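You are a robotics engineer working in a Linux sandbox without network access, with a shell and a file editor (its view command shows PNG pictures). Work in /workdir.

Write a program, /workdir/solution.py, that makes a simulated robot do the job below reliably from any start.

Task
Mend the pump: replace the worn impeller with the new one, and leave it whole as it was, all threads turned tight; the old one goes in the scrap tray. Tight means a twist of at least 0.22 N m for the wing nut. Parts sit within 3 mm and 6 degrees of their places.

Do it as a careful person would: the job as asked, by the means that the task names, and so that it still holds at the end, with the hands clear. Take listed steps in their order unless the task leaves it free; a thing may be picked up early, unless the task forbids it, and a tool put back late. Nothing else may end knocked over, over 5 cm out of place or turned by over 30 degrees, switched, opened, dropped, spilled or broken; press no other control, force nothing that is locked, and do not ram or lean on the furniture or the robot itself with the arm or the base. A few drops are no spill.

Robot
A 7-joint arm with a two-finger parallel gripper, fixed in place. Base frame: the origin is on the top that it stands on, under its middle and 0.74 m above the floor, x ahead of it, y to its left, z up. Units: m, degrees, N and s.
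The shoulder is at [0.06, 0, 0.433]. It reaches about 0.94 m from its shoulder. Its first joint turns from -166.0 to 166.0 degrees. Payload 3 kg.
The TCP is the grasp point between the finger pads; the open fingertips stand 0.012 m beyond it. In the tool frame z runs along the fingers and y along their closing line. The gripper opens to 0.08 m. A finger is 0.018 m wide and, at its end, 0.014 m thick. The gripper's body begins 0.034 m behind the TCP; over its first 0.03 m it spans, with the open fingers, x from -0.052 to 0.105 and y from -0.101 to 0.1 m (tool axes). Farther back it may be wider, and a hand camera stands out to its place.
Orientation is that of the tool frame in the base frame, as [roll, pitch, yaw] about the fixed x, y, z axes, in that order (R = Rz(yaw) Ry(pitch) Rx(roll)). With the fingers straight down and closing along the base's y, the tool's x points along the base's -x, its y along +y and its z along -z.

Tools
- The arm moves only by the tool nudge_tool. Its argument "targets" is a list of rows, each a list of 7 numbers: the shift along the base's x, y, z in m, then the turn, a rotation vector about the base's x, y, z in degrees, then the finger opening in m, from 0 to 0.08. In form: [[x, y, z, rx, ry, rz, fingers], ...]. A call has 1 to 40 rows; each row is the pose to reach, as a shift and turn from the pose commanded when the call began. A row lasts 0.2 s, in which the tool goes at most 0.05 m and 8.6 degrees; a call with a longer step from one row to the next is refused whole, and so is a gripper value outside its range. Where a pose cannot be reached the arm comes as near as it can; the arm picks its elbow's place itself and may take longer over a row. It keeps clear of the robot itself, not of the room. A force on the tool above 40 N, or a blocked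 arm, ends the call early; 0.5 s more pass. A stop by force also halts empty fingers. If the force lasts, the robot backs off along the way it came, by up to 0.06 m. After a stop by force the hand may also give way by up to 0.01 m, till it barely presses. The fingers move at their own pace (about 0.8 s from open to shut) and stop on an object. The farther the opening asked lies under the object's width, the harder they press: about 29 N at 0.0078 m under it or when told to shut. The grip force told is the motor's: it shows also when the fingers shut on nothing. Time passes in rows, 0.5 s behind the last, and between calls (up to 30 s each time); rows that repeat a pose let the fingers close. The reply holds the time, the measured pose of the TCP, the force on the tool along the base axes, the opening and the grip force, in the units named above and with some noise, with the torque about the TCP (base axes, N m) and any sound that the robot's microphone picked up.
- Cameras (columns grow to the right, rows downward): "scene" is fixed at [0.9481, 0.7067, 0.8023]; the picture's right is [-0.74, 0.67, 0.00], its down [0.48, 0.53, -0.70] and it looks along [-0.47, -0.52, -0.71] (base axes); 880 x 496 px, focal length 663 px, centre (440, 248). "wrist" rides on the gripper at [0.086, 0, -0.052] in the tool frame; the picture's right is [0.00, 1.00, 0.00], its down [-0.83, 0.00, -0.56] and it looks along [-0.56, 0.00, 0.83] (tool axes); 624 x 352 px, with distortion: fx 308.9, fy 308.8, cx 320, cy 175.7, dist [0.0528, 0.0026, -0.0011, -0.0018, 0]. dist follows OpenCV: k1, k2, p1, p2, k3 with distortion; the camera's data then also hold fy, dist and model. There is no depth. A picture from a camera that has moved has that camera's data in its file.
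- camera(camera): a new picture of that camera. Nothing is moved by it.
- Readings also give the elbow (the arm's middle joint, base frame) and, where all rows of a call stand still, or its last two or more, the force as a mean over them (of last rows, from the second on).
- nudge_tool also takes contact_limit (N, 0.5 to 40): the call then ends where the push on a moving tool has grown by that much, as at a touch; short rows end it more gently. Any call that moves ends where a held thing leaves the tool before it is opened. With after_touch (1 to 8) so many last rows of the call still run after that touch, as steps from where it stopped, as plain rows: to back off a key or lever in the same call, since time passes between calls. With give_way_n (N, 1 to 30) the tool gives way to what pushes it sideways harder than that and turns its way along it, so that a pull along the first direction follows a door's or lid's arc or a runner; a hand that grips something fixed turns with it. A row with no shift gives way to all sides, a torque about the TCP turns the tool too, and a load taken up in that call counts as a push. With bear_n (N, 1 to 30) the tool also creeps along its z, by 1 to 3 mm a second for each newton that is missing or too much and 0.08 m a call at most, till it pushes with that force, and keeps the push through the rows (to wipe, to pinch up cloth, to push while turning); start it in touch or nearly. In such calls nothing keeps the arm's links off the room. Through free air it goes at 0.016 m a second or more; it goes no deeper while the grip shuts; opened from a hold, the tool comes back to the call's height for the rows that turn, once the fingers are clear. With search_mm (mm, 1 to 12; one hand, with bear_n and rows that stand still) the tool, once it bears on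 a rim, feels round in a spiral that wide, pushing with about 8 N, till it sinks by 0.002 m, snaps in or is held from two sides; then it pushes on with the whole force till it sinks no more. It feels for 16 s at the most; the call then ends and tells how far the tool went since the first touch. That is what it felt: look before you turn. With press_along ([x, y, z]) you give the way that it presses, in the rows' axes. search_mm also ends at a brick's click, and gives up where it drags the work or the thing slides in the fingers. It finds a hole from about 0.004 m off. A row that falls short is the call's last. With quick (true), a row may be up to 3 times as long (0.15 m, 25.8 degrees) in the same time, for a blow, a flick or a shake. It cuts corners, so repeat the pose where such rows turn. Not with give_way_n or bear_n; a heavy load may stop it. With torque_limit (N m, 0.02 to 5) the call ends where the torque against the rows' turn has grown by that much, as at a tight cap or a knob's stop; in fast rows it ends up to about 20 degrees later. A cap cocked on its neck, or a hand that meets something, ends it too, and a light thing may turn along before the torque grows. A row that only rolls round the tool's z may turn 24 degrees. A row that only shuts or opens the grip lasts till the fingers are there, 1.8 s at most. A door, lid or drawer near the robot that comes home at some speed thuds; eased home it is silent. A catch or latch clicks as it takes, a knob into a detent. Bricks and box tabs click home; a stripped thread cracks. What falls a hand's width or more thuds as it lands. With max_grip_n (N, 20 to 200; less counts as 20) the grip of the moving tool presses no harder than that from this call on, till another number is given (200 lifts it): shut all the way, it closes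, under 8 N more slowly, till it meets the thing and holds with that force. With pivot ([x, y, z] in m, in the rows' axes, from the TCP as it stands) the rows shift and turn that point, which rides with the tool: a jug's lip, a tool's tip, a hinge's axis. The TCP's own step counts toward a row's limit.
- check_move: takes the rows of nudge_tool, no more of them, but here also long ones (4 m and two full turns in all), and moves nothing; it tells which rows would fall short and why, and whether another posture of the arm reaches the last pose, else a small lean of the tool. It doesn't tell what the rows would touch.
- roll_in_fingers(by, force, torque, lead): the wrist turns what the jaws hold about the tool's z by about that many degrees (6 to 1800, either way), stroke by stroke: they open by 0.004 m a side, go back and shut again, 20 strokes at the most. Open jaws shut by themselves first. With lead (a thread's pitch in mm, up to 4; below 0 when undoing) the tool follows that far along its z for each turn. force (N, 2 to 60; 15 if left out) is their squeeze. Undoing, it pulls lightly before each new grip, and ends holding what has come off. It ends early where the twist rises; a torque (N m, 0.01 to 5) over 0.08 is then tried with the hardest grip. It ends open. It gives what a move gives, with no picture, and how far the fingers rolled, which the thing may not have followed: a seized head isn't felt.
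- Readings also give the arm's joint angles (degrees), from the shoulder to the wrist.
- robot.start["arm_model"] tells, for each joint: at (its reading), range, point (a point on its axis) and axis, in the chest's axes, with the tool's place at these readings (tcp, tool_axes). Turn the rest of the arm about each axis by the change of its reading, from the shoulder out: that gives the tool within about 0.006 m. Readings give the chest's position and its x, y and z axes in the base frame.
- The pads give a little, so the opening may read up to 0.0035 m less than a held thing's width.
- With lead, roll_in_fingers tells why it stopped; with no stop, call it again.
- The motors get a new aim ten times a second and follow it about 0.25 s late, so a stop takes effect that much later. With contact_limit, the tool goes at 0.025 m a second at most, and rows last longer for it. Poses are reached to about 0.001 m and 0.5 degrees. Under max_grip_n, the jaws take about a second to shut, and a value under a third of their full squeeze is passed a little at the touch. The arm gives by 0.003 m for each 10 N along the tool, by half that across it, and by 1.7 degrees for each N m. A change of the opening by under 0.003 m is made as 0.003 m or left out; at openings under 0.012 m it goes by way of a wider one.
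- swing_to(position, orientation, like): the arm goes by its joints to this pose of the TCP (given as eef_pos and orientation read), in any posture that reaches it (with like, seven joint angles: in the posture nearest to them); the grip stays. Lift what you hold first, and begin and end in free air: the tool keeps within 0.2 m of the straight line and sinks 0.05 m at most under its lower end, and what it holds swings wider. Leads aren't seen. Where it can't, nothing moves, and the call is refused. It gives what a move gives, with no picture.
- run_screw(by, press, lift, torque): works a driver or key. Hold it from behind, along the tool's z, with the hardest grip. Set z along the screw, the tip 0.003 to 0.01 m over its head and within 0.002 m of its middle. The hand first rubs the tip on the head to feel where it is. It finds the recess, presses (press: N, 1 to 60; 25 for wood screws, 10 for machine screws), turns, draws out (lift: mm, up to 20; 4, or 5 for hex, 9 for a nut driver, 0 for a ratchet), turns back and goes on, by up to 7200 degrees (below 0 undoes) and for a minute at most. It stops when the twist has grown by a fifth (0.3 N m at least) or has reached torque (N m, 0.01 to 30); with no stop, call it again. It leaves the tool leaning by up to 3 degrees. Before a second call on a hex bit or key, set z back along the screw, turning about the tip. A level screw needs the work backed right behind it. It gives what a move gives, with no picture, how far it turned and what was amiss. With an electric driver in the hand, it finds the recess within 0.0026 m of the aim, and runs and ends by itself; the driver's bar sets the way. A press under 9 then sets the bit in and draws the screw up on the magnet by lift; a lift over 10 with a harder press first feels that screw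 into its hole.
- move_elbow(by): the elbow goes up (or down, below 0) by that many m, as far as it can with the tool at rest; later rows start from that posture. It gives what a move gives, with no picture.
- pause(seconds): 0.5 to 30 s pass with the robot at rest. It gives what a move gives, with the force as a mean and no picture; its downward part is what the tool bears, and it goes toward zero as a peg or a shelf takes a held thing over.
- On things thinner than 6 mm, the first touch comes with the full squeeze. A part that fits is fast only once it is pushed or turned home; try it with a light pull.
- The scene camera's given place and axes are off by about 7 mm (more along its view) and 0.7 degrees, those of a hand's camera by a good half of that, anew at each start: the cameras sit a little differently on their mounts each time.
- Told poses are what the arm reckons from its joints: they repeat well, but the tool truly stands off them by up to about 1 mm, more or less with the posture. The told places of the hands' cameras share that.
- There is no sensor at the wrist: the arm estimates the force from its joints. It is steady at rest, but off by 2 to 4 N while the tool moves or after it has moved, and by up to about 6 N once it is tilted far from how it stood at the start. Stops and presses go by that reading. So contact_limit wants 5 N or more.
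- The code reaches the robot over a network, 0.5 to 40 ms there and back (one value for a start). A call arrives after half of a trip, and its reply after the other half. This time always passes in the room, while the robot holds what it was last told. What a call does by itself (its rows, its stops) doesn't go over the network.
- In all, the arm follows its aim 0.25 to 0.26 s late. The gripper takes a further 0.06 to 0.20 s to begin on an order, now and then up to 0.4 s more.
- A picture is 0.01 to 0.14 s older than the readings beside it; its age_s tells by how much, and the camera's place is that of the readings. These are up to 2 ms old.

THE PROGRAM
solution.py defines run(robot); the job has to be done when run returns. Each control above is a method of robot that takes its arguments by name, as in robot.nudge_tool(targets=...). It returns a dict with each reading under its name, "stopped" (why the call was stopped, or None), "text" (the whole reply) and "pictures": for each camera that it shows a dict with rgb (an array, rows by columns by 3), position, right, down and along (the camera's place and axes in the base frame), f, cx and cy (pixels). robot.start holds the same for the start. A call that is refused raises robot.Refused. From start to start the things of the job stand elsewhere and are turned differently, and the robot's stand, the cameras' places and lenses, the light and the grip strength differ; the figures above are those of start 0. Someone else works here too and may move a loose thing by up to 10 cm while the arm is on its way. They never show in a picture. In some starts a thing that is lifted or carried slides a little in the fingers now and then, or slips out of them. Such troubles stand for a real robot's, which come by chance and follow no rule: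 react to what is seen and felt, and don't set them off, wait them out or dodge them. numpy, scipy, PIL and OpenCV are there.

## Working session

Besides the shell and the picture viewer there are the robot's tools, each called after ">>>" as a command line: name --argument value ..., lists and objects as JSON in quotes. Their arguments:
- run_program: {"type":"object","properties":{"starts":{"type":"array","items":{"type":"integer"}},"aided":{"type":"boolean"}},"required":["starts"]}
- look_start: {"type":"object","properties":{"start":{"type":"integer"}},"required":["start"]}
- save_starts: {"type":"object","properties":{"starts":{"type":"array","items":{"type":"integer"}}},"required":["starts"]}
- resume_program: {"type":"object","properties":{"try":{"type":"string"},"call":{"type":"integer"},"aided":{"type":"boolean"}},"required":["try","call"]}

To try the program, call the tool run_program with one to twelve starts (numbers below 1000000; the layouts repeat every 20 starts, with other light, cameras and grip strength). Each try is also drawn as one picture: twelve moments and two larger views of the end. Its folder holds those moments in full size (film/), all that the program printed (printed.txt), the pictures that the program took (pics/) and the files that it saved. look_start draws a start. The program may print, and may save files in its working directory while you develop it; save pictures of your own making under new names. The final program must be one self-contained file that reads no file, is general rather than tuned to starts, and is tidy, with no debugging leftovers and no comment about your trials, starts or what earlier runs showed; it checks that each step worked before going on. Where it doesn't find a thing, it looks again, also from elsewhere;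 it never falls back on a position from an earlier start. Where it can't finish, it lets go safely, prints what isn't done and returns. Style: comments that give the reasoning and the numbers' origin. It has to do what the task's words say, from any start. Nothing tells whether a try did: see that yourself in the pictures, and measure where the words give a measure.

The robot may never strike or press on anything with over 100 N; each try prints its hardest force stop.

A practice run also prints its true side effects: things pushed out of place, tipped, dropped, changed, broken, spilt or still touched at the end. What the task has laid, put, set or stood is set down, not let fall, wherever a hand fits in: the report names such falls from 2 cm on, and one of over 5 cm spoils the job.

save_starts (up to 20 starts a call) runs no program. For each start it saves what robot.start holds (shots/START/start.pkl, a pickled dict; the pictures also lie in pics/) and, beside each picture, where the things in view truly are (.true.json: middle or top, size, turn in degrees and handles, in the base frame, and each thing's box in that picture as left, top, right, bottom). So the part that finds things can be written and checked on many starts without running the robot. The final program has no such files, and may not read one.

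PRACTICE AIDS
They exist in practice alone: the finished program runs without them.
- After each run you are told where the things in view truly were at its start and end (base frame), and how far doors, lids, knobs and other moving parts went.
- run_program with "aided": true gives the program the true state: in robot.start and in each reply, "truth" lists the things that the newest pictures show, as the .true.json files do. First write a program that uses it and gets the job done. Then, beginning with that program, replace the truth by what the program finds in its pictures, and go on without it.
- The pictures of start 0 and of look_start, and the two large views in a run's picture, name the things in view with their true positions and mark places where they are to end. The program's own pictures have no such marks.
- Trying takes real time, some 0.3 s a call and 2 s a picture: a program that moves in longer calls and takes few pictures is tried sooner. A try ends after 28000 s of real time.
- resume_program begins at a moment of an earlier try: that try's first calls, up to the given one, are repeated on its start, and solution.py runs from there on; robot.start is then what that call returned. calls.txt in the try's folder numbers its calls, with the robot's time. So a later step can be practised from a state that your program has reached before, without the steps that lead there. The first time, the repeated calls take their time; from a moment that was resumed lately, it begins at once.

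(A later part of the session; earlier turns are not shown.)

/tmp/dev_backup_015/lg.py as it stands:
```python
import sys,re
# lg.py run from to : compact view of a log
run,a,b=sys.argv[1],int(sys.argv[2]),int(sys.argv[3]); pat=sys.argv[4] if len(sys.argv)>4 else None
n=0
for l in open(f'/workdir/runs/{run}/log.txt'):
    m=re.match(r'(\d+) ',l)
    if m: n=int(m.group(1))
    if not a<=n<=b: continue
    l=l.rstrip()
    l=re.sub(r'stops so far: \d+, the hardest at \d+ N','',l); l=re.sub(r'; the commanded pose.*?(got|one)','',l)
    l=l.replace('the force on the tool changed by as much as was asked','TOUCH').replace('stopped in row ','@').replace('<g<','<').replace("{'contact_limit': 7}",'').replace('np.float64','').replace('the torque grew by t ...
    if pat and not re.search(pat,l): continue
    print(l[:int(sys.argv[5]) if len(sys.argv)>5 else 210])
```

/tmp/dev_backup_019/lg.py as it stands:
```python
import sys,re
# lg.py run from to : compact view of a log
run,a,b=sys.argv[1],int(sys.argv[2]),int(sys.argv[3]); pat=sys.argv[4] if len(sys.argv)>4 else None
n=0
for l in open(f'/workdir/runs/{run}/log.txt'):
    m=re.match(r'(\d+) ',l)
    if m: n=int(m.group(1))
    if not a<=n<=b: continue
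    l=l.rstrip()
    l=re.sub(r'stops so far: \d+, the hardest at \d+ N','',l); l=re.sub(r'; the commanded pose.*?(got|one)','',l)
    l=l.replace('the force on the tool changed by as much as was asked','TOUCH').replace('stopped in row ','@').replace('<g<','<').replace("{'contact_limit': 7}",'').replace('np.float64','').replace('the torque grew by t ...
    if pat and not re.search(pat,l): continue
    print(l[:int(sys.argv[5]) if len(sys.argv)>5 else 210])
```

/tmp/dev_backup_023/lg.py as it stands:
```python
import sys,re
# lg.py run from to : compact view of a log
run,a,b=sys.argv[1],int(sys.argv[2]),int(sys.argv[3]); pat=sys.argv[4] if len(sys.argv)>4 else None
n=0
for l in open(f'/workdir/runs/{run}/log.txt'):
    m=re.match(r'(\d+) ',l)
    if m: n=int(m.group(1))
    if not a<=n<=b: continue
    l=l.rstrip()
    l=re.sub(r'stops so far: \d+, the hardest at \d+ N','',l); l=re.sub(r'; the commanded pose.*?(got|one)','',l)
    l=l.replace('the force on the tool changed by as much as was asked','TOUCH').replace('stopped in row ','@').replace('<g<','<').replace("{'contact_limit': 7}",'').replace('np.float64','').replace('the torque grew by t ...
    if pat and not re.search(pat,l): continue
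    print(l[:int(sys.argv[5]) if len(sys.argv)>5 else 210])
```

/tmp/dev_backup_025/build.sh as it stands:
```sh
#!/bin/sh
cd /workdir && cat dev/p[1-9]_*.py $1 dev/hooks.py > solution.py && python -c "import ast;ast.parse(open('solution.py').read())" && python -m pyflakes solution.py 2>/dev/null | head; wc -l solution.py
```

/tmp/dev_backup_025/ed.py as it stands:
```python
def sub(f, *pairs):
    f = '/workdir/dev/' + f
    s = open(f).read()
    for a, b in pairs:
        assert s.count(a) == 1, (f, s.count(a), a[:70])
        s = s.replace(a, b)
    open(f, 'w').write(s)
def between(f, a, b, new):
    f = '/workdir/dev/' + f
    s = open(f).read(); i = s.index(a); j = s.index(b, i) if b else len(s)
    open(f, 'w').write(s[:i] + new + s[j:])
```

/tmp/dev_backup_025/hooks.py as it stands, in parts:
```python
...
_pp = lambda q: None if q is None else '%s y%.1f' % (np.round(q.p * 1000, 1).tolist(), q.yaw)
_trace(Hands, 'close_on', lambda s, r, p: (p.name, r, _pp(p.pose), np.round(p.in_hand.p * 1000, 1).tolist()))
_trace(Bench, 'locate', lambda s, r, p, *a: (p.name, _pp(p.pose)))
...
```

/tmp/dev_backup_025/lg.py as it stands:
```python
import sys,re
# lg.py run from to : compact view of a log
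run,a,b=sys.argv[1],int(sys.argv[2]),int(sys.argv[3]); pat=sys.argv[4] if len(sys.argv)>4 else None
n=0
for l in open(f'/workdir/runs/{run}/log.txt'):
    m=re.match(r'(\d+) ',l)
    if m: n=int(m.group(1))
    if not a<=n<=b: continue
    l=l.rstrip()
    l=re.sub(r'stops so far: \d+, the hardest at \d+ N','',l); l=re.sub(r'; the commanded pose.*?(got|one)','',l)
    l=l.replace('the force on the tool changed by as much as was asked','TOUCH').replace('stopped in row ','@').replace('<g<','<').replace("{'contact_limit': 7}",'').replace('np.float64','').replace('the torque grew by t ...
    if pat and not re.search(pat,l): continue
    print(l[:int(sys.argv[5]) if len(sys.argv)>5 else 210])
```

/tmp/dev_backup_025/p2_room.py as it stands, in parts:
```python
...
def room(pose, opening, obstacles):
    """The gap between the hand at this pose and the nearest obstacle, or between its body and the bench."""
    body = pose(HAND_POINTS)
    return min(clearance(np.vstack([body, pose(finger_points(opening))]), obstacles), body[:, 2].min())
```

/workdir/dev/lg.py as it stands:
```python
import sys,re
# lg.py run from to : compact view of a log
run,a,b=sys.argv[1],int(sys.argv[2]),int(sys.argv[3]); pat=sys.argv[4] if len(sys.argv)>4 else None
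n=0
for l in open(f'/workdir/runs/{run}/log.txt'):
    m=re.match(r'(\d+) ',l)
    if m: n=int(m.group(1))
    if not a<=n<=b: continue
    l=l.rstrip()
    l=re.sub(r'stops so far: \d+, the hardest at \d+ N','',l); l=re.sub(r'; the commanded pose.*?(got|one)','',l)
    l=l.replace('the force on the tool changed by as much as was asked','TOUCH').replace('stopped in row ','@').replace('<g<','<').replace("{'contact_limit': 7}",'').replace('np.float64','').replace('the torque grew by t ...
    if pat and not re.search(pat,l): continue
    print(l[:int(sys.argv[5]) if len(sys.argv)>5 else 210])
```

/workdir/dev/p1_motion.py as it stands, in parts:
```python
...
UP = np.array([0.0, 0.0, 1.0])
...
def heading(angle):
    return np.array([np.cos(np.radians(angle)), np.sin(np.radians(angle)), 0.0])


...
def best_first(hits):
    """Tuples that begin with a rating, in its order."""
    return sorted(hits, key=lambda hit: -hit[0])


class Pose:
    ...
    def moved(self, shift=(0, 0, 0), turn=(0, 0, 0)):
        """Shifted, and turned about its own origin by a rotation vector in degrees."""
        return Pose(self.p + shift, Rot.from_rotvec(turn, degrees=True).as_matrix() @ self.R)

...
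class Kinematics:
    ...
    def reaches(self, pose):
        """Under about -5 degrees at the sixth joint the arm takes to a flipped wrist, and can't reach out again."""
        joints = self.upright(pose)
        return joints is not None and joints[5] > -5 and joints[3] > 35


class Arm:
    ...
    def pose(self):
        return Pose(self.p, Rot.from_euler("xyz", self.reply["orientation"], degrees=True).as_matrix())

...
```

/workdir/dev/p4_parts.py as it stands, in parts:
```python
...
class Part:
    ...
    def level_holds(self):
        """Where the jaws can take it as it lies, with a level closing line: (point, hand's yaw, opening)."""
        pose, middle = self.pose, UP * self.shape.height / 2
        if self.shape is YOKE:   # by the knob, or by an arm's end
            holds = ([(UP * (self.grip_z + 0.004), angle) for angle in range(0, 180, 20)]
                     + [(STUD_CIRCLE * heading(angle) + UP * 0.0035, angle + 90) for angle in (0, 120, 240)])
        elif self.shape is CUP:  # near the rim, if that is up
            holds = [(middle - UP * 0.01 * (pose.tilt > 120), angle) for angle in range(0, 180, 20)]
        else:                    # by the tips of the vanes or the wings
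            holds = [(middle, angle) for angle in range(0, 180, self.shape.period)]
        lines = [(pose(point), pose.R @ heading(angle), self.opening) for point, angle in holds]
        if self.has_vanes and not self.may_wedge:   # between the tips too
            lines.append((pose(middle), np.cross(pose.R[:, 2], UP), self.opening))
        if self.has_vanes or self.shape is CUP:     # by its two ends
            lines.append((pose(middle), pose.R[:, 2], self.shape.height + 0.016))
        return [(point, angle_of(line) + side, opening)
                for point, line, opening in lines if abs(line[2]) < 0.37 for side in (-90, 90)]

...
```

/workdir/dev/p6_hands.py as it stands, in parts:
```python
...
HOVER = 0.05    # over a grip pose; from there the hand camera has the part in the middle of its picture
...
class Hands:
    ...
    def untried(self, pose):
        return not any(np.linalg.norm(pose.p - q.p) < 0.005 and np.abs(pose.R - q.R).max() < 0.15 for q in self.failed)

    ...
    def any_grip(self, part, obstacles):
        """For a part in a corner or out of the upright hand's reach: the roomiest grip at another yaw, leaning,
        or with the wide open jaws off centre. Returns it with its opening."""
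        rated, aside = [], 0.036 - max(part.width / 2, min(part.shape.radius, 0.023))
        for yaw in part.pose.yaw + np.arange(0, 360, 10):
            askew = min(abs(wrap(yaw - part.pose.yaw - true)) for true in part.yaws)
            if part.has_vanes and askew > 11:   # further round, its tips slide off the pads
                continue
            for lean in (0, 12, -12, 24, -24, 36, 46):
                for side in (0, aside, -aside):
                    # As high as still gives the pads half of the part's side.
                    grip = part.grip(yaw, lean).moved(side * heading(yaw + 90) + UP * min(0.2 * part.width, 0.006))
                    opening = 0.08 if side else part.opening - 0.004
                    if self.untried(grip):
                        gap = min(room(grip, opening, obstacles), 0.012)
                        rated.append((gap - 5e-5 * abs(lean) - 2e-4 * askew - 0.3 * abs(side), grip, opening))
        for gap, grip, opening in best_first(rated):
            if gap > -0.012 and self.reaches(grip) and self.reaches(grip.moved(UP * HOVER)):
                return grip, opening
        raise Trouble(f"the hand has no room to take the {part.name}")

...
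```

>>> run_program --starts '[0,1,2,3,4,5,6,7,8,9,12,17]' --aided true

```text
start 0: the program ran to its end; ended at 657 s after 440 calls; force stops 0; side effects: impeller new is still touched; picture: runs/026_start0/film.png
truly, at the start (base frame, m): new impeller middle [0.493, 0.064, 0.01], turned -174.0 degrees; impeller cup middle [0.48, 0.17, 0.076], turned 180.0 degrees; clamp yoke middle [0.48, 0.156, 0.105], turned 180.0 degrees; wing nut middle [0.48, 0.114, 0.109], turned 180.0 degrees; wing nut middle [0.529, 0.198, 0.109], turned 180.0 degrees; wing nut middle [0.432, 0.198, 0.109], turned 180.0 degrees; pump scrap top [0.81, 0.15, 0.004], turned 180.0 degrees
truly, at the end (base frame, m): new impeller middle [0.506, 0.064, 0.01], turned -173.0 degrees; impeller cup middle [0.755, 0.03, 0.016], turned 167.0 degrees; clamp yoke middle [0.672, 0.101, 0.012], turned -125.0 degrees; wing nut middle [0.671, 0.27, 0.009], turned -59.0 degrees; wing nut middle [0.686, 0.215, 0.009], turned -49.0 degrees; wing nut middle [0.736, 0.245, 0.009], turned -138.0 degrees; worn impeller middle [0.81, 0.147, 0.014], turned -19.0 degrees; pump scrap top [0.811, 0.15, 0.004], turned 180.0 degrees; pump leaflet middle [0.409, -0.127, 0.133], turned -167.0 degrees; scrap tray middle [0.811, 0.15, 0.015], turned 180.0 degrees
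CRASH TypeError('<lambda>() takes 3 positional arguments but 4 were given')

start 1: the program ran to its end; ended at 674 s after 455 calls; force stops 0; side effects: none; picture: runs/026_start1/film.png
truly, at the start (base frame, m): new impeller middle [0.244, 0.119, 0.01], turned 36.0 degrees; impeller cup middle [0.48, 0.07, 0.076], turned 180.0 degrees; clamp yoke middle [0.48, 0.056, 0.105], turned 180.0 degrees; wing nut middle [0.48, 0.014, 0.109], turned -180.0 degrees; wing nut middle [0.528, 0.098, 0.109], turned -180.0 degrees; wing nut middle [0.432, 0.098, 0.109], turned -180.0 degrees; pump scrap top [0.81, 0.05, 0.004], turned 180.0 degrees; pump leaflet middle [0.611, -0.294, 0.133], turned 178.0 degrees; wire spool middle [0.418, -0.477, 0.323], turned -125.0 degrees
truly, at the end (base frame, m): new impeller middle [0.244, 0.119, 0.01], turned 36.0 degrees; impeller cup middle [0.681, 0.125, 0.016], turned 131.0 degrees; clamp yoke middle [0.667, -0.063, 0.012], turned 165.0 degrees; wing nut middle [0.696, 0.05, 0.009], turned -33.0 degrees; wing nut middle [0.536, -0.091, 0.009], turned -79.0 degrees; wing nut middle [0.771, -0.085, 0.009], turned -75.0 degrees; worn impeller middle [0.811, 0.054, 0.014], turned 35.0 degrees; pump scrap top [0.81, 0.05, 0.004], turned -180.0 degrees
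CRASH TypeError('<lambda>() takes 3 positional arguments but 4 were given')

start 2: the program ran to its end; ended at 554 s after 380 calls; force stops 0; side effects: pump yoke is still touched; picture: runs/026_start2/film.png
truly, at the start (base frame, m): new impeller middle [0.283, 0.202, 0.01], turned -150.0 degrees; impeller cup middle [0.48, 0.07, 0.076], turned 180.0 degrees; clamp yoke middle [0.48, 0.056, 0.105], turned 180.0 degrees; wing nut middle [0.48, 0.014, 0.109], turned 180.0 degrees; wing nut middle [0.529, 0.098, 0.109], turned 180.0 degrees; wing nut middle [0.432, 0.098, 0.109], turned 180.0 degrees; pump scrap top [0.81, 0.05, 0.004], turned 180.0 degrees
truly, at the end (base frame, m): new impeller middle [0.283, 0.202, 0.01], turned -150.0 degrees; impeller cup middle [0.48, 0.07, 0.076], turned 180.0 degrees; clamp yoke middle [0.626, -0.055, 0.012], turned 137.0 degrees; wing nut middle [0.761, 0.149, 0.009], turned -146.0 degrees; wing nut middle [0.771, -0.086, 0.009], turned -74.0 degrees; wing nut middle [0.701, 0.139, 0.009], turned -55.0 degrees; pump scrap top [0.81, 0.05, 0.004], turned 180.0 degrees; scrap tray middle [0.81, 0.05, 0.015], turned 180.0 degrees; pump leaflet middle [0.485, -0.239, 0.133], turned 173.0 degrees
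CRASH TypeError('<lambda>() takes 3 positional arguments but 4 were given')

start 3: the program ran to its end; ended at 818 s after 529 calls; force stops 0; side effects: impeller new is still touched; picture: runs/026_start3/film.png
truly, at the start (base frame, m): new impeller middle [0.484, -0.076, 0.01], turned -50.0 degrees; impeller cup middle [0.43, 0.12, 0.076], turned 180.0 degrees; clamp yoke middle [0.43, 0.106, 0.105], turned 180.0 degrees; wing nut middle [0.43, 0.064, 0.109], turned -180.0 degrees; wing nut middle [0.478, 0.148, 0.109], turned -180.0 degrees; wing nut middle [0.382, 0.148, 0.109], turned -180.0 degrees; pump scrap top [0.76, 0.1, 0.004], turned 180.0 degrees; pump leaflet middle [0.471, -0.241, 0.133], turned 178.0 degrees; wire spool middle [0.368, -0.427, 0.323], turned -125.0 degrees; penetrating oil can middle [0.57, -0.44, 0.381], turned 0.0 degrees; lid middle [0.57, -0.44, 0.453], turned 0.0 degrees
truly, at the end (base frame, m): new impeller middle [0.484, -0.076, 0.01], turned -50.0 degrees; impeller cup middle [0.63, 0.175, 0.016], turned -163.0 degrees; clamp yoke middle [0.617, -0.014, 0.012], turned 165.0 degrees; wing nut middle [0.641, 0.093, 0.009], turned -10.0 degrees; wing nut middle [0.721, -0.036, 0.009], turned -71.0 degrees; wing nut middle [0.76, 0.005, 0.009], turned -127.0 degrees; worn impeller middle [0.759, 0.102, 0.014], turned -53.0 degrees; pump scrap top [0.761, 0.1, 0.004], turned 180.0 degrees; pump leaflet middle [0.471, -0.241, 0.133], turned 178.0 degrees; scrap tray middle [0.761, 0.1, 0.015], turned 180.0 degrees
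CRASH TypeError('<lambda>() takes 3 positional arguments but 4 were given')

start 4: the program ran to its end; ended at 694 s after 475 calls; force stops 0; side effects: impeller new is still touched; picture: runs/026_start4/film.png
truly, at the start (base frame, m): new impeller middle [0.319, 0.151, 0.01], turned 9.0 degrees; impeller cup middle [0.48, 0.12, 0.076], turned 180.0 degrees; clamp yoke middle [0.48, 0.106, 0.105], turned 180.0 degrees; wing nut middle [0.48, 0.064, 0.109], turned 180.0 degrees; wing nut middle [0.529, 0.148, 0.109], turned 180.0 degrees; wing nut middle [0.432, 0.148, 0.109], turned 180.0 degrees; pump scrap top [0.81, 0.1, 0.004], turned 180.0 degrees; pump leaflet middle [0.403, -0.16, 0.133], turned -176.0 degrees
truly, at the end (base frame, m): new impeller middle [0.319, 0.151, 0.01], turned 9.0 degrees; impeller cup middle [0.681, 0.161, 0.016], turned 134.0 degrees; clamp yoke middle [0.672, 0.03, 0.012], turned -132.0 degrees; wing nut middle [0.671, 0.235, 0.009], turned -46.0 degrees; wing nut middle [0.747, -0.025, 0.009], turned -54.0 degrees; wing nut middle [0.746, 0.195, 0.009], turned -81.0 degrees; worn impeller middle [0.81, 0.101, 0.025], turned 98.0 degrees; pump scrap top [0.811, 0.1, 0.004], turned 180.0 degrees; pump leaflet middle [0.403, -0.16, 0.133], turned -176.0 degrees
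CRASH TypeError('<lambda>() takes 3 positional arguments but 4 were given')

start 5: the program ran to its end; ended at 700 s after 471 calls; force stops 0; side effects: impeller new is still touched; impeller worn was dropped, not set down; picture: runs/026_start5/film.png
truly, at the start (base frame, m): new impeller middle [0.277, 0.025, 0.01], turned 138.0 degrees; impeller cup middle [0.48, 0.07, 0.076], turned 180.0 degrees; clamp yoke middle [0.48, 0.056, 0.105], turned 180.0 degrees; wing nut middle [0.48, 0.014, 0.109], turned 180.0 degrees; wing nut middle [0.529, 0.098, 0.109], turned 180.0 degrees; wing nut middle [0.432, 0.098, 0.109], turned 180.0 degrees; pump scrap top [0.81, 0.05, 0.004], turned 180.0 degrees
truly, at the end (base frame, m): new impeller middle [0.277, 0.025, 0.01], turned 138.0 degrees; impeller cup middle [0.68, 0.125, 0.016], turned 131.0 degrees; clamp yoke middle [0.666, -0.063, 0.012], turned 160.0 degrees; wing nut middle [0.7, 0.05, 0.009], turned -34.0 degrees; worn impeller middle [0.807, 0.048, 0.014], turned -26.0 degrees; pump scrap top [0.81, 0.05, 0.004], turned 180.0 degrees; pump leaflet middle [0.587, -0.254, 0.133], turned -173.0 degrees
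CRASH TypeError('<lambda>() takes 3 positional arguments but 4 were given')

start 6: the program ran to its end; ended at 603 s after 414 calls; force stops 0; side effects: impeller new is still touched; picture: runs/026_start6/film.png
truly, at the start (base frame, m): new impeller middle [0.34, 0.243, 0.01], turned 87.0 degrees; impeller cup middle [0.29, 0.389, 0.076], turned -135.0 degrees; clamp yoke middle [0.3, 0.379, 0.105], turned -135.0 degrees; wing nut middle [0.33, 0.349, 0.109], turned -135.0 degrees; wing nut middle [0.304, 0.443, 0.109], turned -135.0 degrees; wing nut middle [0.236, 0.374, 0.109], turned -135.0 degrees; pump scrap top [0.537, 0.608, 0.004], turned -135.0 degrees
truly, at the end (base frame, m): new impeller middle [0.341, 0.243, 0.01], turned 87.0 degrees; impeller cup middle [0.418, 0.544, 0.016], turned -124.0 degrees; clamp yoke middle [0.51, 0.446, 0.012], turned -90.0 degrees; wing nut middle [0.358, 0.584, 0.009], turned -5.0 degrees; wing nut middle [0.407, 0.612, 0.009], turned -7.0 degrees; wing nut middle [0.581, 0.509, 0.009], turned -38.0 degrees; worn impeller middle [0.551, 0.599, 0.014], turned -69.0 degrees; pump scrap top [0.538, 0.609, 0.004], turned -135.0 degrees; pump leaflet middle [0.534, 0.176, 0.133], turned -125.0 degrees; scrap tray middle [0.538, 0.609, 0.015], turned -135.0 degrees
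CRASH TypeError('<lambda>() takes 3 positional arguments but 4 were given')

start 7: the program ran to its end; ended at 687 s after 453 calls; force stops 0; side effects: pump yoke is still touched; picture: runs/026_start7/film.png
truly, at the start (base frame, m): new impeller middle [0.182, 0.474, 0.01], turned -173.0 degrees; impeller cup middle [0.29, 0.389, 0.076], turned -135.0 degrees; clamp yoke middle [0.3, 0.379, 0.105], turned -135.0 degrees; wing nut middle [0.329, 0.349, 0.109], turned -135.0 degrees; wing nut middle [0.304, 0.443, 0.109], turned -135.0 degrees; wing nut middle [0.236, 0.374, 0.109], turned -135.0 degrees; pump scrap top [0.537, 0.608, 0.004], turned -135.0 degrees; pump leaflet middle [0.517, 0.187, 0.133], turned -132.0 degrees; wire spool middle [0.633, -0.042, 0.323], turned -80.0 degrees; penetrating oil can middle [0.785, 0.092, 0.381], turned 45.0 degrees; lid middle [0.785, 0.092, 0.453], turned 45.0 degrees
truly, at the end (base frame, m): new impeller middle [0.182, 0.474, 0.01], turned -173.0 degrees; impeller cup middle [0.29, 0.389, 0.076], turned -135.0 degrees; clamp yoke middle [0.463, 0.459, 0.012], turned 135.0 degrees; wing nut middle [0.349, 0.583, 0.009], turned -4.0 degrees; wing nut middle [0.398, 0.612, 0.009], turned -7.0 degrees; pump scrap top [0.537, 0.608, 0.004], turned -135.0 degrees; scrap tray middle [0.537, 0.608, 0.015], turned -135.0 degrees; pump leaflet middle [0.517, 0.187, 0.133], turned -132.0 degrees
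truly, parts that move: swaging press lever turns from 0 (shut) to 100 (open) degrees: -0 at the start, -0 to -0 on the way, -0 at the end
CRASH TypeError('<lambda>() takes 3 positional arguments but 4 were given')

start 8: the program ran to its end; ended at 686 s after 464 calls; force stops 0; side effects: pump yoke is still touched; picture: runs/026_start8/film.png
truly, at the start (base frame, m): new impeller middle [0.267, 0.219, 0.01], turned 6.0 degrees; impeller cup middle [0.48, 0.17, 0.076], turned 180.0 degrees; clamp yoke middle [0.48, 0.156, 0.105], turned 180.0 degrees; wing nut middle [0.48, 0.114, 0.109], turned -180.0 degrees; wing nut middle [0.528, 0.198, 0.109], turned -180.0 degrees; wing nut middle [0.432, 0.198, 0.109], turned -180.0 degrees; pump scrap top [0.81, 0.15, 0.004], turned 180.0 degrees; pump leaflet middle [0.517, -0.121, 0.133], turned 165.0 degrees; wire spool middle [0.418, -0.377, 0.323], turned -125.0 degrees; penetrating oil can middle [0.62, -0.39, 0.381], turned 0.0 degrees; wire spool middle [0.34, -0.377, 0.323], turned 139.0 degrees; wire spool middle [0.26, -0.377, 0.323], turned 117.0 degrees
truly, at the end (base frame, m): new impeller middle [0.267, 0.219, 0.01], turned 6.0 degrees; impeller cup middle [0.48, 0.17, 0.076], turned 180.0 degrees; clamp yoke middle [0.659, 0.057, 0.012], turned 46.0 degrees; wing nut middle [0.65, 0.24, 0.009], turned -46.0 degrees; wing nut middle [0.771, 0.015, 0.009], turned -67.0 degrees; wing nut middle [0.71, 0.235, 0.009], turned -48.0 degrees; pump scrap top [0.81, 0.15, 0.004], turned 180.0 degrees; scrap tray middle [0.81, 0.15, 0.015], turned 180.0 degrees; pump leaflet middle [0.517, -0.121, 0.133], turned 166.0 degrees
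CRASH TypeError('<lambda>() takes 3 positional arguments but 4 were given')

start 9: the program ran to its end; ended at 667 s after 443 calls; force stops 0; side effects: impeller new is still touched; picture: runs/026_start9/film.png
truly, at the start (base frame, m): new impeller middle [0.348, 0.395, 0.01], turned 94.0 degrees; impeller cup middle [0.219, 0.46, 0.076], turned -135.0 degrees; clamp yoke middle [0.229, 0.45, 0.105], turned -135.0 degrees; wing nut middle [0.259, 0.42, 0.109], turned -135.0 degrees; wing nut middle [0.234, 0.514, 0.109], turned -135.0 degrees; wing nut middle [0.165, 0.445, 0.109], turned -135.0 degrees; pump scrap top [0.467, 0.679, 0.004], turned -135.0 degrees
truly, at the end (base frame, m): new impeller middle [0.348, 0.395, 0.01], turned 94.0 degrees; impeller cup middle [0.347, 0.609, 0.016], turned -175.0 degrees; clamp yoke middle [0.439, 0.515, 0.012], turned -95.0 degrees; wing nut middle [0.28, 0.648, 0.009], turned 3.0 degrees; wing nut middle [0.52, 0.563, 0.009], turned -46.0 degrees; wing nut middle [0.326, 0.68, 0.009], turned 2.0 degrees; worn impeller middle [0.455, 0.667, 0.014], turned 149.0 degrees; pump scrap top [0.467, 0.679, 0.004], turned -135.0 degrees; pump leaflet middle [0.432, 0.222, 0.133], turned -129.0 degrees; scrap tray middle [0.467, 0.679, 0.015], turned -135.0 degrees
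CRASH TypeError('<lambda>() takes 3 positional arguments but 4 were given')

start 12: the program ran to its end; ended at 615 s after 413 calls; force stops 0; side effects: pump yoke is still touched; picture: runs/026_start12/film.png
truly, at the start (base frame, m): new impeller middle [0.265, -0.348, 0.01], turned -117.0 degrees; impeller cup middle [0.389, -0.29, 0.076], turned 135.0 degrees; clamp yoke middle [0.379, -0.3, 0.105], turned 135.0 degrees; wing nut middle [0.349, -0.33, 0.109], turned 135.0 degrees; wing nut middle [0.443, -0.304, 0.109], turned 135.0 degrees; wing nut middle [0.374, -0.236, 0.109], turned 135.0 degrees; pump scrap top [0.608, -0.537, 0.004], turned 135.0 degrees; wire spool middle [-0.042, -0.633, 0.323], turned -170.0 degrees; penetrating oil can middle [0.092, -0.785, 0.381], turned -45.0 degrees; pump leaflet middle [0.264, -0.568, 0.133], turned 131.0 degrees
truly, at the end (base frame, m): new impeller middle [0.265, -0.348, 0.01], turned -117.0 degrees; impeller cup middle [0.389, -0.29, 0.076], turned 135.0 degrees; clamp yoke middle [0.45, -0.51, 0.012], turned -165.0 degrees; wing nut middle [0.502, -0.581, 0.009], turned 165.0 degrees; wing nut middle [0.612, -0.407, 0.009], turned -104.0 degrees; wing nut middle [0.583, -0.358, 0.009], turned -102.0 degrees; pump scrap top [0.608, -0.537, 0.004], turned 135.0 degrees; scrap tray middle [0.608, -0.537, 0.015], turned 135.0 degrees; pump leaflet middle [0.264, -0.568, 0.133], turned 131.0 degrees
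CRASH TypeError('<lambda>() takes 3 positional arguments but 4 were given')

start 17: the program ran to its end; ended at 389 s after 263 calls; force stops 0; side effects: pump nut is still touched; picture: runs/026_start17/film.png
truly, at the start (base frame, m): new impeller middle [0.356, 0.092, 0.01], turned -113.0 degrees; impeller cup middle [0.361, 0.318, 0.076], turned -135.0 degrees; clamp yoke middle [0.371, 0.308, 0.105], turned -135.0 degrees; wing nut middle [0.4, 0.279, 0.109], turned -135.0 degrees; wing nut middle [0.375, 0.372, 0.109], turned -135.0 degrees; wing nut middle [0.306, 0.304, 0.109], turned -135.0 degrees; pump scrap top [0.608, 0.538, 0.004], turned -135.0 degrees; wire spool middle [0.648, -0.168, 0.323], turned -176.0 degrees; wire spool middle [0.591, -0.224, 0.323], turned 162.0 degrees; wire spool middle [0.537, -0.279, 0.323], turned -157.0 degrees; pump leaflet middle [0.669, 0.167, 0.133], turned -140.0 degrees; penetrating oil can middle [0.856, 0.021, 0.381], turned 45.0 degrees; lid middle [0.856, 0.021, 0.453], turned 45.0 degrees
truly, at the end (base frame, m): new impeller middle [0.356, 0.092, 0.01], turned -113.0 degrees; impeller cup middle [0.361, 0.318, 0.076], turned -135.0 degrees; clamp yoke middle [0.371, 0.308, 0.105], turned -135.0 degrees; wing nut middle [0.4, 0.279, 0.109], turned -135.0 degrees; wing nut middle [0.48, 0.53, 0.009], turned -16.0 degrees; wing nut middle [0.436, 0.505, 0.009], turned 3.0 degrees; scrap tray middle [0.608, 0.538, 0.015], turned -135.0 degrees; pump leaflet middle [0.669, 0.167, 0.133], turned -140.0 degrees
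CRASH TypeError('<lambda>() takes 3 positional arguments but 4 were given')
```

```bash
cd /workdir; sed -i "s/_trace(Hands, 'close_on', lambda s, r, p: /_trace(Hands, 'close_on', lambda s, r, p, *a: /" dev/hooks.py; grep -n "_trace(" dev/hooks.py | cut -c1-110; for s in 0 1 2 3 4 5 6 7 8 9 12 17; do echo "== $s"; grep -E '>> (INJ|SLIP|fallen|find_again|grab|worn slide)' runs/026_start$s/log.txt | cut -c6-130; done
```

```text
44:def _trace(cls, name, show):
50:_trace(Hands, 'close_on', lambda s, r, p, *a: (p.name, r, _pp(p.pose), np.round(p.in_hand.p * 1000, 1).toli
51:_trace(Bench, 'locate', lambda s, r, p, *a: (p.name, _pp(p.pose)))
52:_trace(Bench, 'survey', lambda s, r: (_pp(s.pump), len(s.furniture)))
53:_trace(Hands, 'watch', lambda s, r, p, q: (p.name, r is not None, _pp(p.pose)))
54:_trace(Job, 'seated', lambda s, r, p: (p.name, bool(r), np.round((p.pose.p - p.seat.p) * 1000, 1).tolist(),
55:_trace(Job, 'run_down', lambda s, r, p, t: (p.name, round(r / 360, 3), s.arm.twist, s.arm.width))
56:_trace(Job, 'find_again', lambda s, r, p: (p.name, _pp(p.pose), round(p.pose.tilt), p in s.bench.lying))
57:_trace(Hands, 'grab', lambda s, r, p: (p.name, r))
58:_trace(Job, 'start_thread', lambda s, r, p: (p.name, round(r)))
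59:_trace(Job, 'insert', lambda s, r, p: (p.name, r))
60:_trace(Hands, 'park', lambda s, r, p, *a: (p.name, _pp(p.pose)))
73:_trace(Bench, 'fallen_in', lambda s, r, pics, pts, p, near, o: (p.name, round(float(r[0]), 2), _pp(r[1]), r
== 0
 INJECTED worn at [642.0, 167.0, 177.0]
 SLIPPED
 fallen_in ('worn impeller', 1.13, '[702.7, 100.8, 6.1] y126.1', 17, 637)
 find_again ('worn impeller', '[702.7, 100.8, 6.1] y126.1', 17, False)
 grab ('worn impeller', 0.0)
 worn slide 0.76 [808.4, 146.8, 9.7] y101.0 [804.7, 146.1, 9.7] y101.0
== 1
 INJECTED worn at [578.0, 70.0, 170.0]
 SLIPPED
 fallen_in ('worn impeller', 0.82, '[628.8, 56.2, 0.7] y10.9', 2, 490)
 find_again ('worn impeller', '[628.8, 56.2, 0.7] y10.9', 2, False)
 grab ('worn impeller', 0.0)
 worn slide 0.77 [810.9, 53.6, 4.7] y-145.8 [811.9, 53.7, 4.7] y-145.8
== 2
 INJECTED yoke at [671.0, -51.0, 160.0]
 SLIPPED
 fallen_in ('yoke', 0.8, '[636.6, -44.0, 0.0] y106.8', 0, 630)
 find_again ('yoke', '[636.6, -44.0, 0.0] y106.8', 0, True)
== 3
 INJECTED worn at [698.0, 103.0, 188.0]
 SLIPPED
 fallen_in ('worn impeller', 0.85, '[543.9, 119.8, 15.6] y116.9', 39, 386)
 find_again ('worn impeller', '[543.9, 119.8, 15.6] y116.9', 39, False)
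 grab ('worn impeller', None)
 fallen_in ('worn impeller', 1.23, '[542.7, 119.6, 14.3] y114.6', 38, 537)
 find_again ('worn impeller', '[542.7, 119.6, 14.3] y114.6', 38, False)
 grab ('worn impeller', None)
 fallen_in ('worn impeller', 1.3, '[542.8, 119.7, 14.7] y113.4', 40, 522)
 find_again ('worn impeller', '[542.8, 119.7, 14.7] y113.4', 40, False)
 grab ('worn impeller', None)
 fallen_in ('worn impeller', 1.38, '[542.6, 119.5, 15.0] y114.1', 41, 536)
 find_again ('worn impeller', '[542.6, 119.5, 15.0] y114.1', 41, False)
 grab ('worn impeller', -24.0)
 worn slide 0.71 [761.5, 102.5, 9.8] y-54.4 [759.8, 101.4, 9.8] y-54.4
== 4
 INJECTED worn at [752.0, 103.0, 187.0]
 SLIPPED
 fallen_in ('worn impeller', 0.0, None, None, 204)
 fallen_in ('worn impeller', 0.0, None, None, 431)
 fallen_in ('worn impeller', 0.8, '[806.0, -78.5, 22.7] y135.8', 90, 201)
 find_again ('worn impeller', '[806.0, -78.5, 22.7] y135.8', 90, False)
 grab ('worn impeller', 0.0)
 worn slide 0.81 [800.1, 99.5, 26.7] y97.5 [800.1, 99.5, 26.7] y97.5
== 5
 INJECTED worn at [812.0, 48.0, 114.0]
 SLIPPED
 fallen_in ('worn impeller', 0.67, '[814.5, 50.4, 3.8] y34.2', 4, 372)
 find_again ('worn impeller', '[814.5, 50.4, 3.8] y34.2', 4, False)
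 grab ('worn impeller', None)
 fallen_in ('worn impeller', 0.73, '[776.4, 50.6, 5.1] y-152.7', 9, 360)
 find_again ('worn impeller', '[776.4, 50.6, 5.1] y-152.7', 9, False)
 grab ('worn impeller', 0.0)
 worn slide 0.74 [806.5, 49.1, 8.3] y33.6 [805.5, 49.9, 8.3] y33.6
== 6
 worn slide 0.72 [551.4, 600.9, 3.8] y110.8 [552.1, 600.3, 3.8] y110.8
== 7
 INJECTED yoke at [491.0, 449.0, 250.0]
 SLIPPED
 fallen_in ('yoke', 0.05, '[577.3, 346.0, 61.6] y47.8', 57, 465)
 fallen_in ('yoke', 0.06, '[181.1, 461.7, 1.8] y67.2', 70, 442)
 fallen_in ('yoke', 0.79, '[437.0, 222.1, 33.2] y-41.8', 59, 590)
 find_again ('yoke', '[437.0, 222.1, 33.2] y-41.8', 59, False)
 grab ('yoke', -4)
 fallen_in ('yoke', 0.79, '[496.7, 451.7, 0.0] y102.8', 0, 526)
 find_again ('yoke', '[496.7, 451.7, 0.0] y102.8', 0, True)
== 8
 INJECTED yoke at [670.0, 51.0, 250.0]
 SLIPPED
 fallen_in ('yoke', 0.26, '[512.0, -16.9, 14.2] y4.8', 96, 580)
 fallen_in ('yoke', 0.03, '[924.6, 169.4, 101.8] y150.4', 165, 193)
 fallen_in ('yoke', 0.01, '[697.9, 392.6, 71.2] y30.5', 120, 258)
 fallen_in ('yoke', 0.81, '[471.6, -24.5, 32.8] y1.8', 59, 829)
 find_again ('yoke', '[471.6, -24.5, 32.8] y1.8', 59, False)
 grab ('yoke', -4)
 fallen_in ('yoke', 0.8, '[669.9, 47.9, 0.0] y15.8', 0, 596)
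 find_again ('yoke', '[669.9, 47.9, 0.0] y15.8', 0, True)
== 9
 INJECTED worn at [220.0, 460.0, 160.0]
 SLIPPED
 fallen_in ('worn impeller', 1.13, '[219.7, 460.4, 79.8] y45.3', 1, 572)
 find_again ('worn impeller', '[219.7, 460.4, 79.8] y45.3', 1, False)
 worn slide 0.75 [455.7, 667.7, 4.6] y-30.8 [455.7, 667.7, 4.6] y-30.8
== 12
 INJECTED yoke at [421.0, -375.0, 161.0]
 SLIPPED
 fallen_in ('yoke', 0.76, '[491.5, -353.1, 16.4] y97.8', 15, 609)
 find_again ('yoke', '[491.5, -353.1, 16.4] y97.8', 15, False)
 grab ('yoke', -12.0)
 fallen_in ('yoke', 0.79, '[446.1, -496.6, 0.0] y45.6', 0, 781)
 find_again ('yoke', '[446.1, -496.6, 0.0] y45.6', 0, True)
== 17
 SLIPPED
 fallen_in ('second wing nut', 0.61, '[436.2, 504.1, 0.0] y2.7', 0, 343)
 find_again ('second wing nut', '[436.2, 504.1, 0.0] y2.7', 0, True)
```

```bash
cd /workdir; n=$(grep -B1 INJECTED runs/026_start5/log.txt | head -1 | cut -d' ' -f1); python dev/lg.py 026_start5 $n 460 'grab|set_down|let_go|worn|put_in' 190 | grep -v 'views' | head -60; tail -5 runs/026_start5/printed.txt; ls runs/026_start5 | grep -v pkl
```

```text
401 578s _slippy<set_down<put_in_tray<scrap [812.1, 48.5, 114.1] y3.9 l0 F [0, 0, -1] T 0.03 w0.0 j [67, 12, 50, -5]
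   >> INJECTED worn at [812.0, 48.0, 114.0]
   >> fallen_in ('worn impeller', 0.67, '[814.5, 50.4, 3.8] y34.2', 4, 372)
   >> find_again ('worn impeller', '[814.5, 50.4, 3.8] y34.2', 4, False)
420 611s _slippy<jaws<grab<pick_up [842.2, 8.4, 208.9] y163.7 l8 F [2, -1, 2] T -0.02 w49.5 j [70, -18, 49, -153]
421 615s _slippy<travel<go<grab [815.0, 49.7, 160.1] y64.4 l-0 F [0, 0, -1] T 0.05 w49.5 j [68, 2, 53, -61]
422 616s _slippy<travel<go<grab [815.6, 49.8, 76.1] y64.4 l-0 F [1, 1, 1] T -0.09 w49.5 j [62, 2, 49, -61]
423 620s _slippy<feel_to<grab<pick_up [816.3, 49.4, 36.4] y64.4 l-0 F [1, 1, 0] T -0.07 w49.5 j [55, 1, 49, -61]  @17: TOUCH
424 621s _slippy<feel_to<grab<pick_up [816.0, 49.5, 36.1] y64.4 l-0 F [0, 1, 1] T -0.06 w49.7 j [55, 1, 48, -61]  @3: TOUCH
425 622s _slippy<jaws<grab<pick_up [816.0, 49.5, 36.1] y64.4 l-0 F [0, 1, 1] T -0.06 w49.7 j [56, 1, 48, -61]
426 623s _slippy<rise<grab<pick_up [815.6, 49.9, 76.7] y64.4 l-0 F [3, 0, 0] T -0.1 w49.5 j [62, 1, 49, -61]
   >> grab ('worn impeller', None)
   >> fallen_in ('worn impeller', 0.73, '[776.4, 50.6, 5.1] y-152.7', 9, 360)
   >> find_again ('worn impeller', '[776.4, 50.6, 5.1] y-152.7', 9, False)
445 659s _slippy<jaws<grab<pick_up [845.2, 10.2, 209.5] y164.1 l8 F [1, 0, 0] T 0.09 w49.5 j [68, -19, 49, -153]
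446 660s _slippy<travel<go<grab [774.4, 53.1, 160.0] y177.3 l0 F [1, 1, 2] T 0.07 w49.5 j [83, -20, 47, -162]
447 661s _slippy<travel<go<grab [774.7, 53.1, 77.2] y177.2 l0 F [1, 0, 2] T 0.01 w49.5 j [78, -20, 42, -162]
448 665s _slippy<feel_to<grab<pick_up [774.8, 53.0, 27.9] y177.2 l0 F [2, 1, 0] T -0.03 w49.5 j [73, -21, 40, -162] 
449 666s _slippy<jaws<close_on<grab [774.8, 53.0, 27.8] y177.2 l0 F [2, 1, 0] T -0.03 w44.9 j [73, -21, 40, -162]
   >> close_on ('worn impeller', True, '[776.4, 50.6, 5.1] y-152.7', [1.6, 1.4, 22.7])
   >> grab ('worn impeller', 0.0)
453 PIC look_into_tray<put_in_tray<scrap worn impelle(772, 46, 174) y-25.0 t0
454 675s _slippy<travel<go<put_in_tray [807.1, 47.2, 189.7] y3.5 l0 F [1, 0, 0] T -0.01 w44.6 j [72, 12, 54, -5]
455 676s _slippy<travel<go<put_in_tray [807.1, 47.6, 190.0] y3.5 l0 F [1, 0, 0] T -0.02 w44.6 j [73, 12, 54, -5]
456 678s _slippy<set_down<put_in_tray<scrap [807.4, 48.1, 47.5] y3.5 l0 F [0, 0, -1] T 0.01 w44.6 j [62, 12, 47, -5]
457 681s _slippy<feel_to<lower<set_down [808.4, 48.2, 31.1] y3.5 l0 F [1, 2, 1] T 0.12 w44.6 j [59, 12, 47, -5]  @12: TOUCH
458 682s _slippy<feel_to<lower<set_down [808.2, 47.9, 31.0] y3.5 l0 F [2, 1, 0] T 0.11 w44.6 j [59, 12, 47, -5]  @4: TOUCH
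459 683s _slippy<jaws<let_go<set_down [808.2, 47.9, 30.9] y3.5 l0 F [1, 1, 0] T 0.11 w54.5 j [59, 12, 47, -5]
460 684s _slippy<rise<let_go<set_down [807.0, 47.9, 80.1] y3.5 l0 F [2, 0, 1] T -0.01 w54.5 j [66, 12, 48, -5]
CRASH TypeError('<lambda>() takes 3 positional arguments but 4 were given')
aims.txt
calls.txt
film
film.png
log.txt
pics
printed.txt
solution.py
```

```bash
cd /workdir; cat > /tmp/e3.py <<'EOF'
exec(open('/workdir/dev/ed.py').read())
sub('p6_hands.py',
('''        rated, aside = [], 0.036 - max(part.width / 2, min(part.shape.radius, 0.023))
''','''        rated, aside = [], 0.036 - max(part.width / 2, min(part.shape.radius, 0.023))
        jaws = ((min(part.opening + 0.01, 0.08), 0, 0.0), (part.opening - 0.004, 0, 0.003),   # opening, offset, drawback
                (0.08, aside, 0.003 + 0.3 * aside), (0.08, -aside, 0.003 + 0.3 * aside))
'''),
('''            for lean in (0, 12, -12, 24, -24, 36, 46):
                for side in (0, aside, -aside):
                    # As high as still gives the pads half of the part's side.
                    grip = part.grip(yaw, lean).moved(side * heading(yaw + 90) + UP * min(0.2 * part.width, 0.006))
                    opening = 0.08 if side else part.opening - 0.004
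                    if self.untried(grip):
                        gap = min(room(grip, opening, obstacles), 0.012)
                        rated.append((gap - 5e-5 * abs(lean) - 2e-4 * askew - 0.3 * abs(side), grip, opening))
        for gap, grip, opening in best_first(rated):
            if gap > -0.012 and self.reaches(grip) and self.reaches(grip.moved(UP * HOVER)):
''','''            for lean, (opening, side, drawback) in product((0, 12, -12, 24, -24, 36, 46), jaws):
                # As high as still gives the pads half of the part's side.
                grip = part.grip(yaw, lean).moved(side * heading(yaw + 90) + UP * min(0.2 * part.width, 0.006))
                if self.untried(grip):
                    gap = min(room(grip, opening, obstacles), 0.012)
                    rated.append((gap - 5e-5 * abs(lean) - 2e-4 * askew - drawback, grip, opening))
        for rating, grip, opening in best_first(rated):
            if rating > -0.015 and self.reaches(grip) and self.reaches(grip.moved(UP * HOVER)):
'''))
sub('p4_parts.py',
('''        lines = [(pose(point), pose.R @ heading(angle), self.opening) for point, angle in holds]
        if self.has_vanes and not self.may_wedge:   # between the tips too
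            lines.append((pose(middle), np.cross(pose.R[:, 2], UP), self.opening))
''','''        opening = max(self.opening, self.width + 0.015)
        lines = [(pose(point), pose.R @ heading(angle), opening) for point, angle in holds]
        if self.has_vanes and not self.may_wedge:   # between the tips too
            lines.append((pose(middle), np.cross(pose.R[:, 2], UP), opening))
'''))
EOF
python /tmp/e3.py; dev/build.sh dev/x_slip.py
```

```text
1921 solution.py
```

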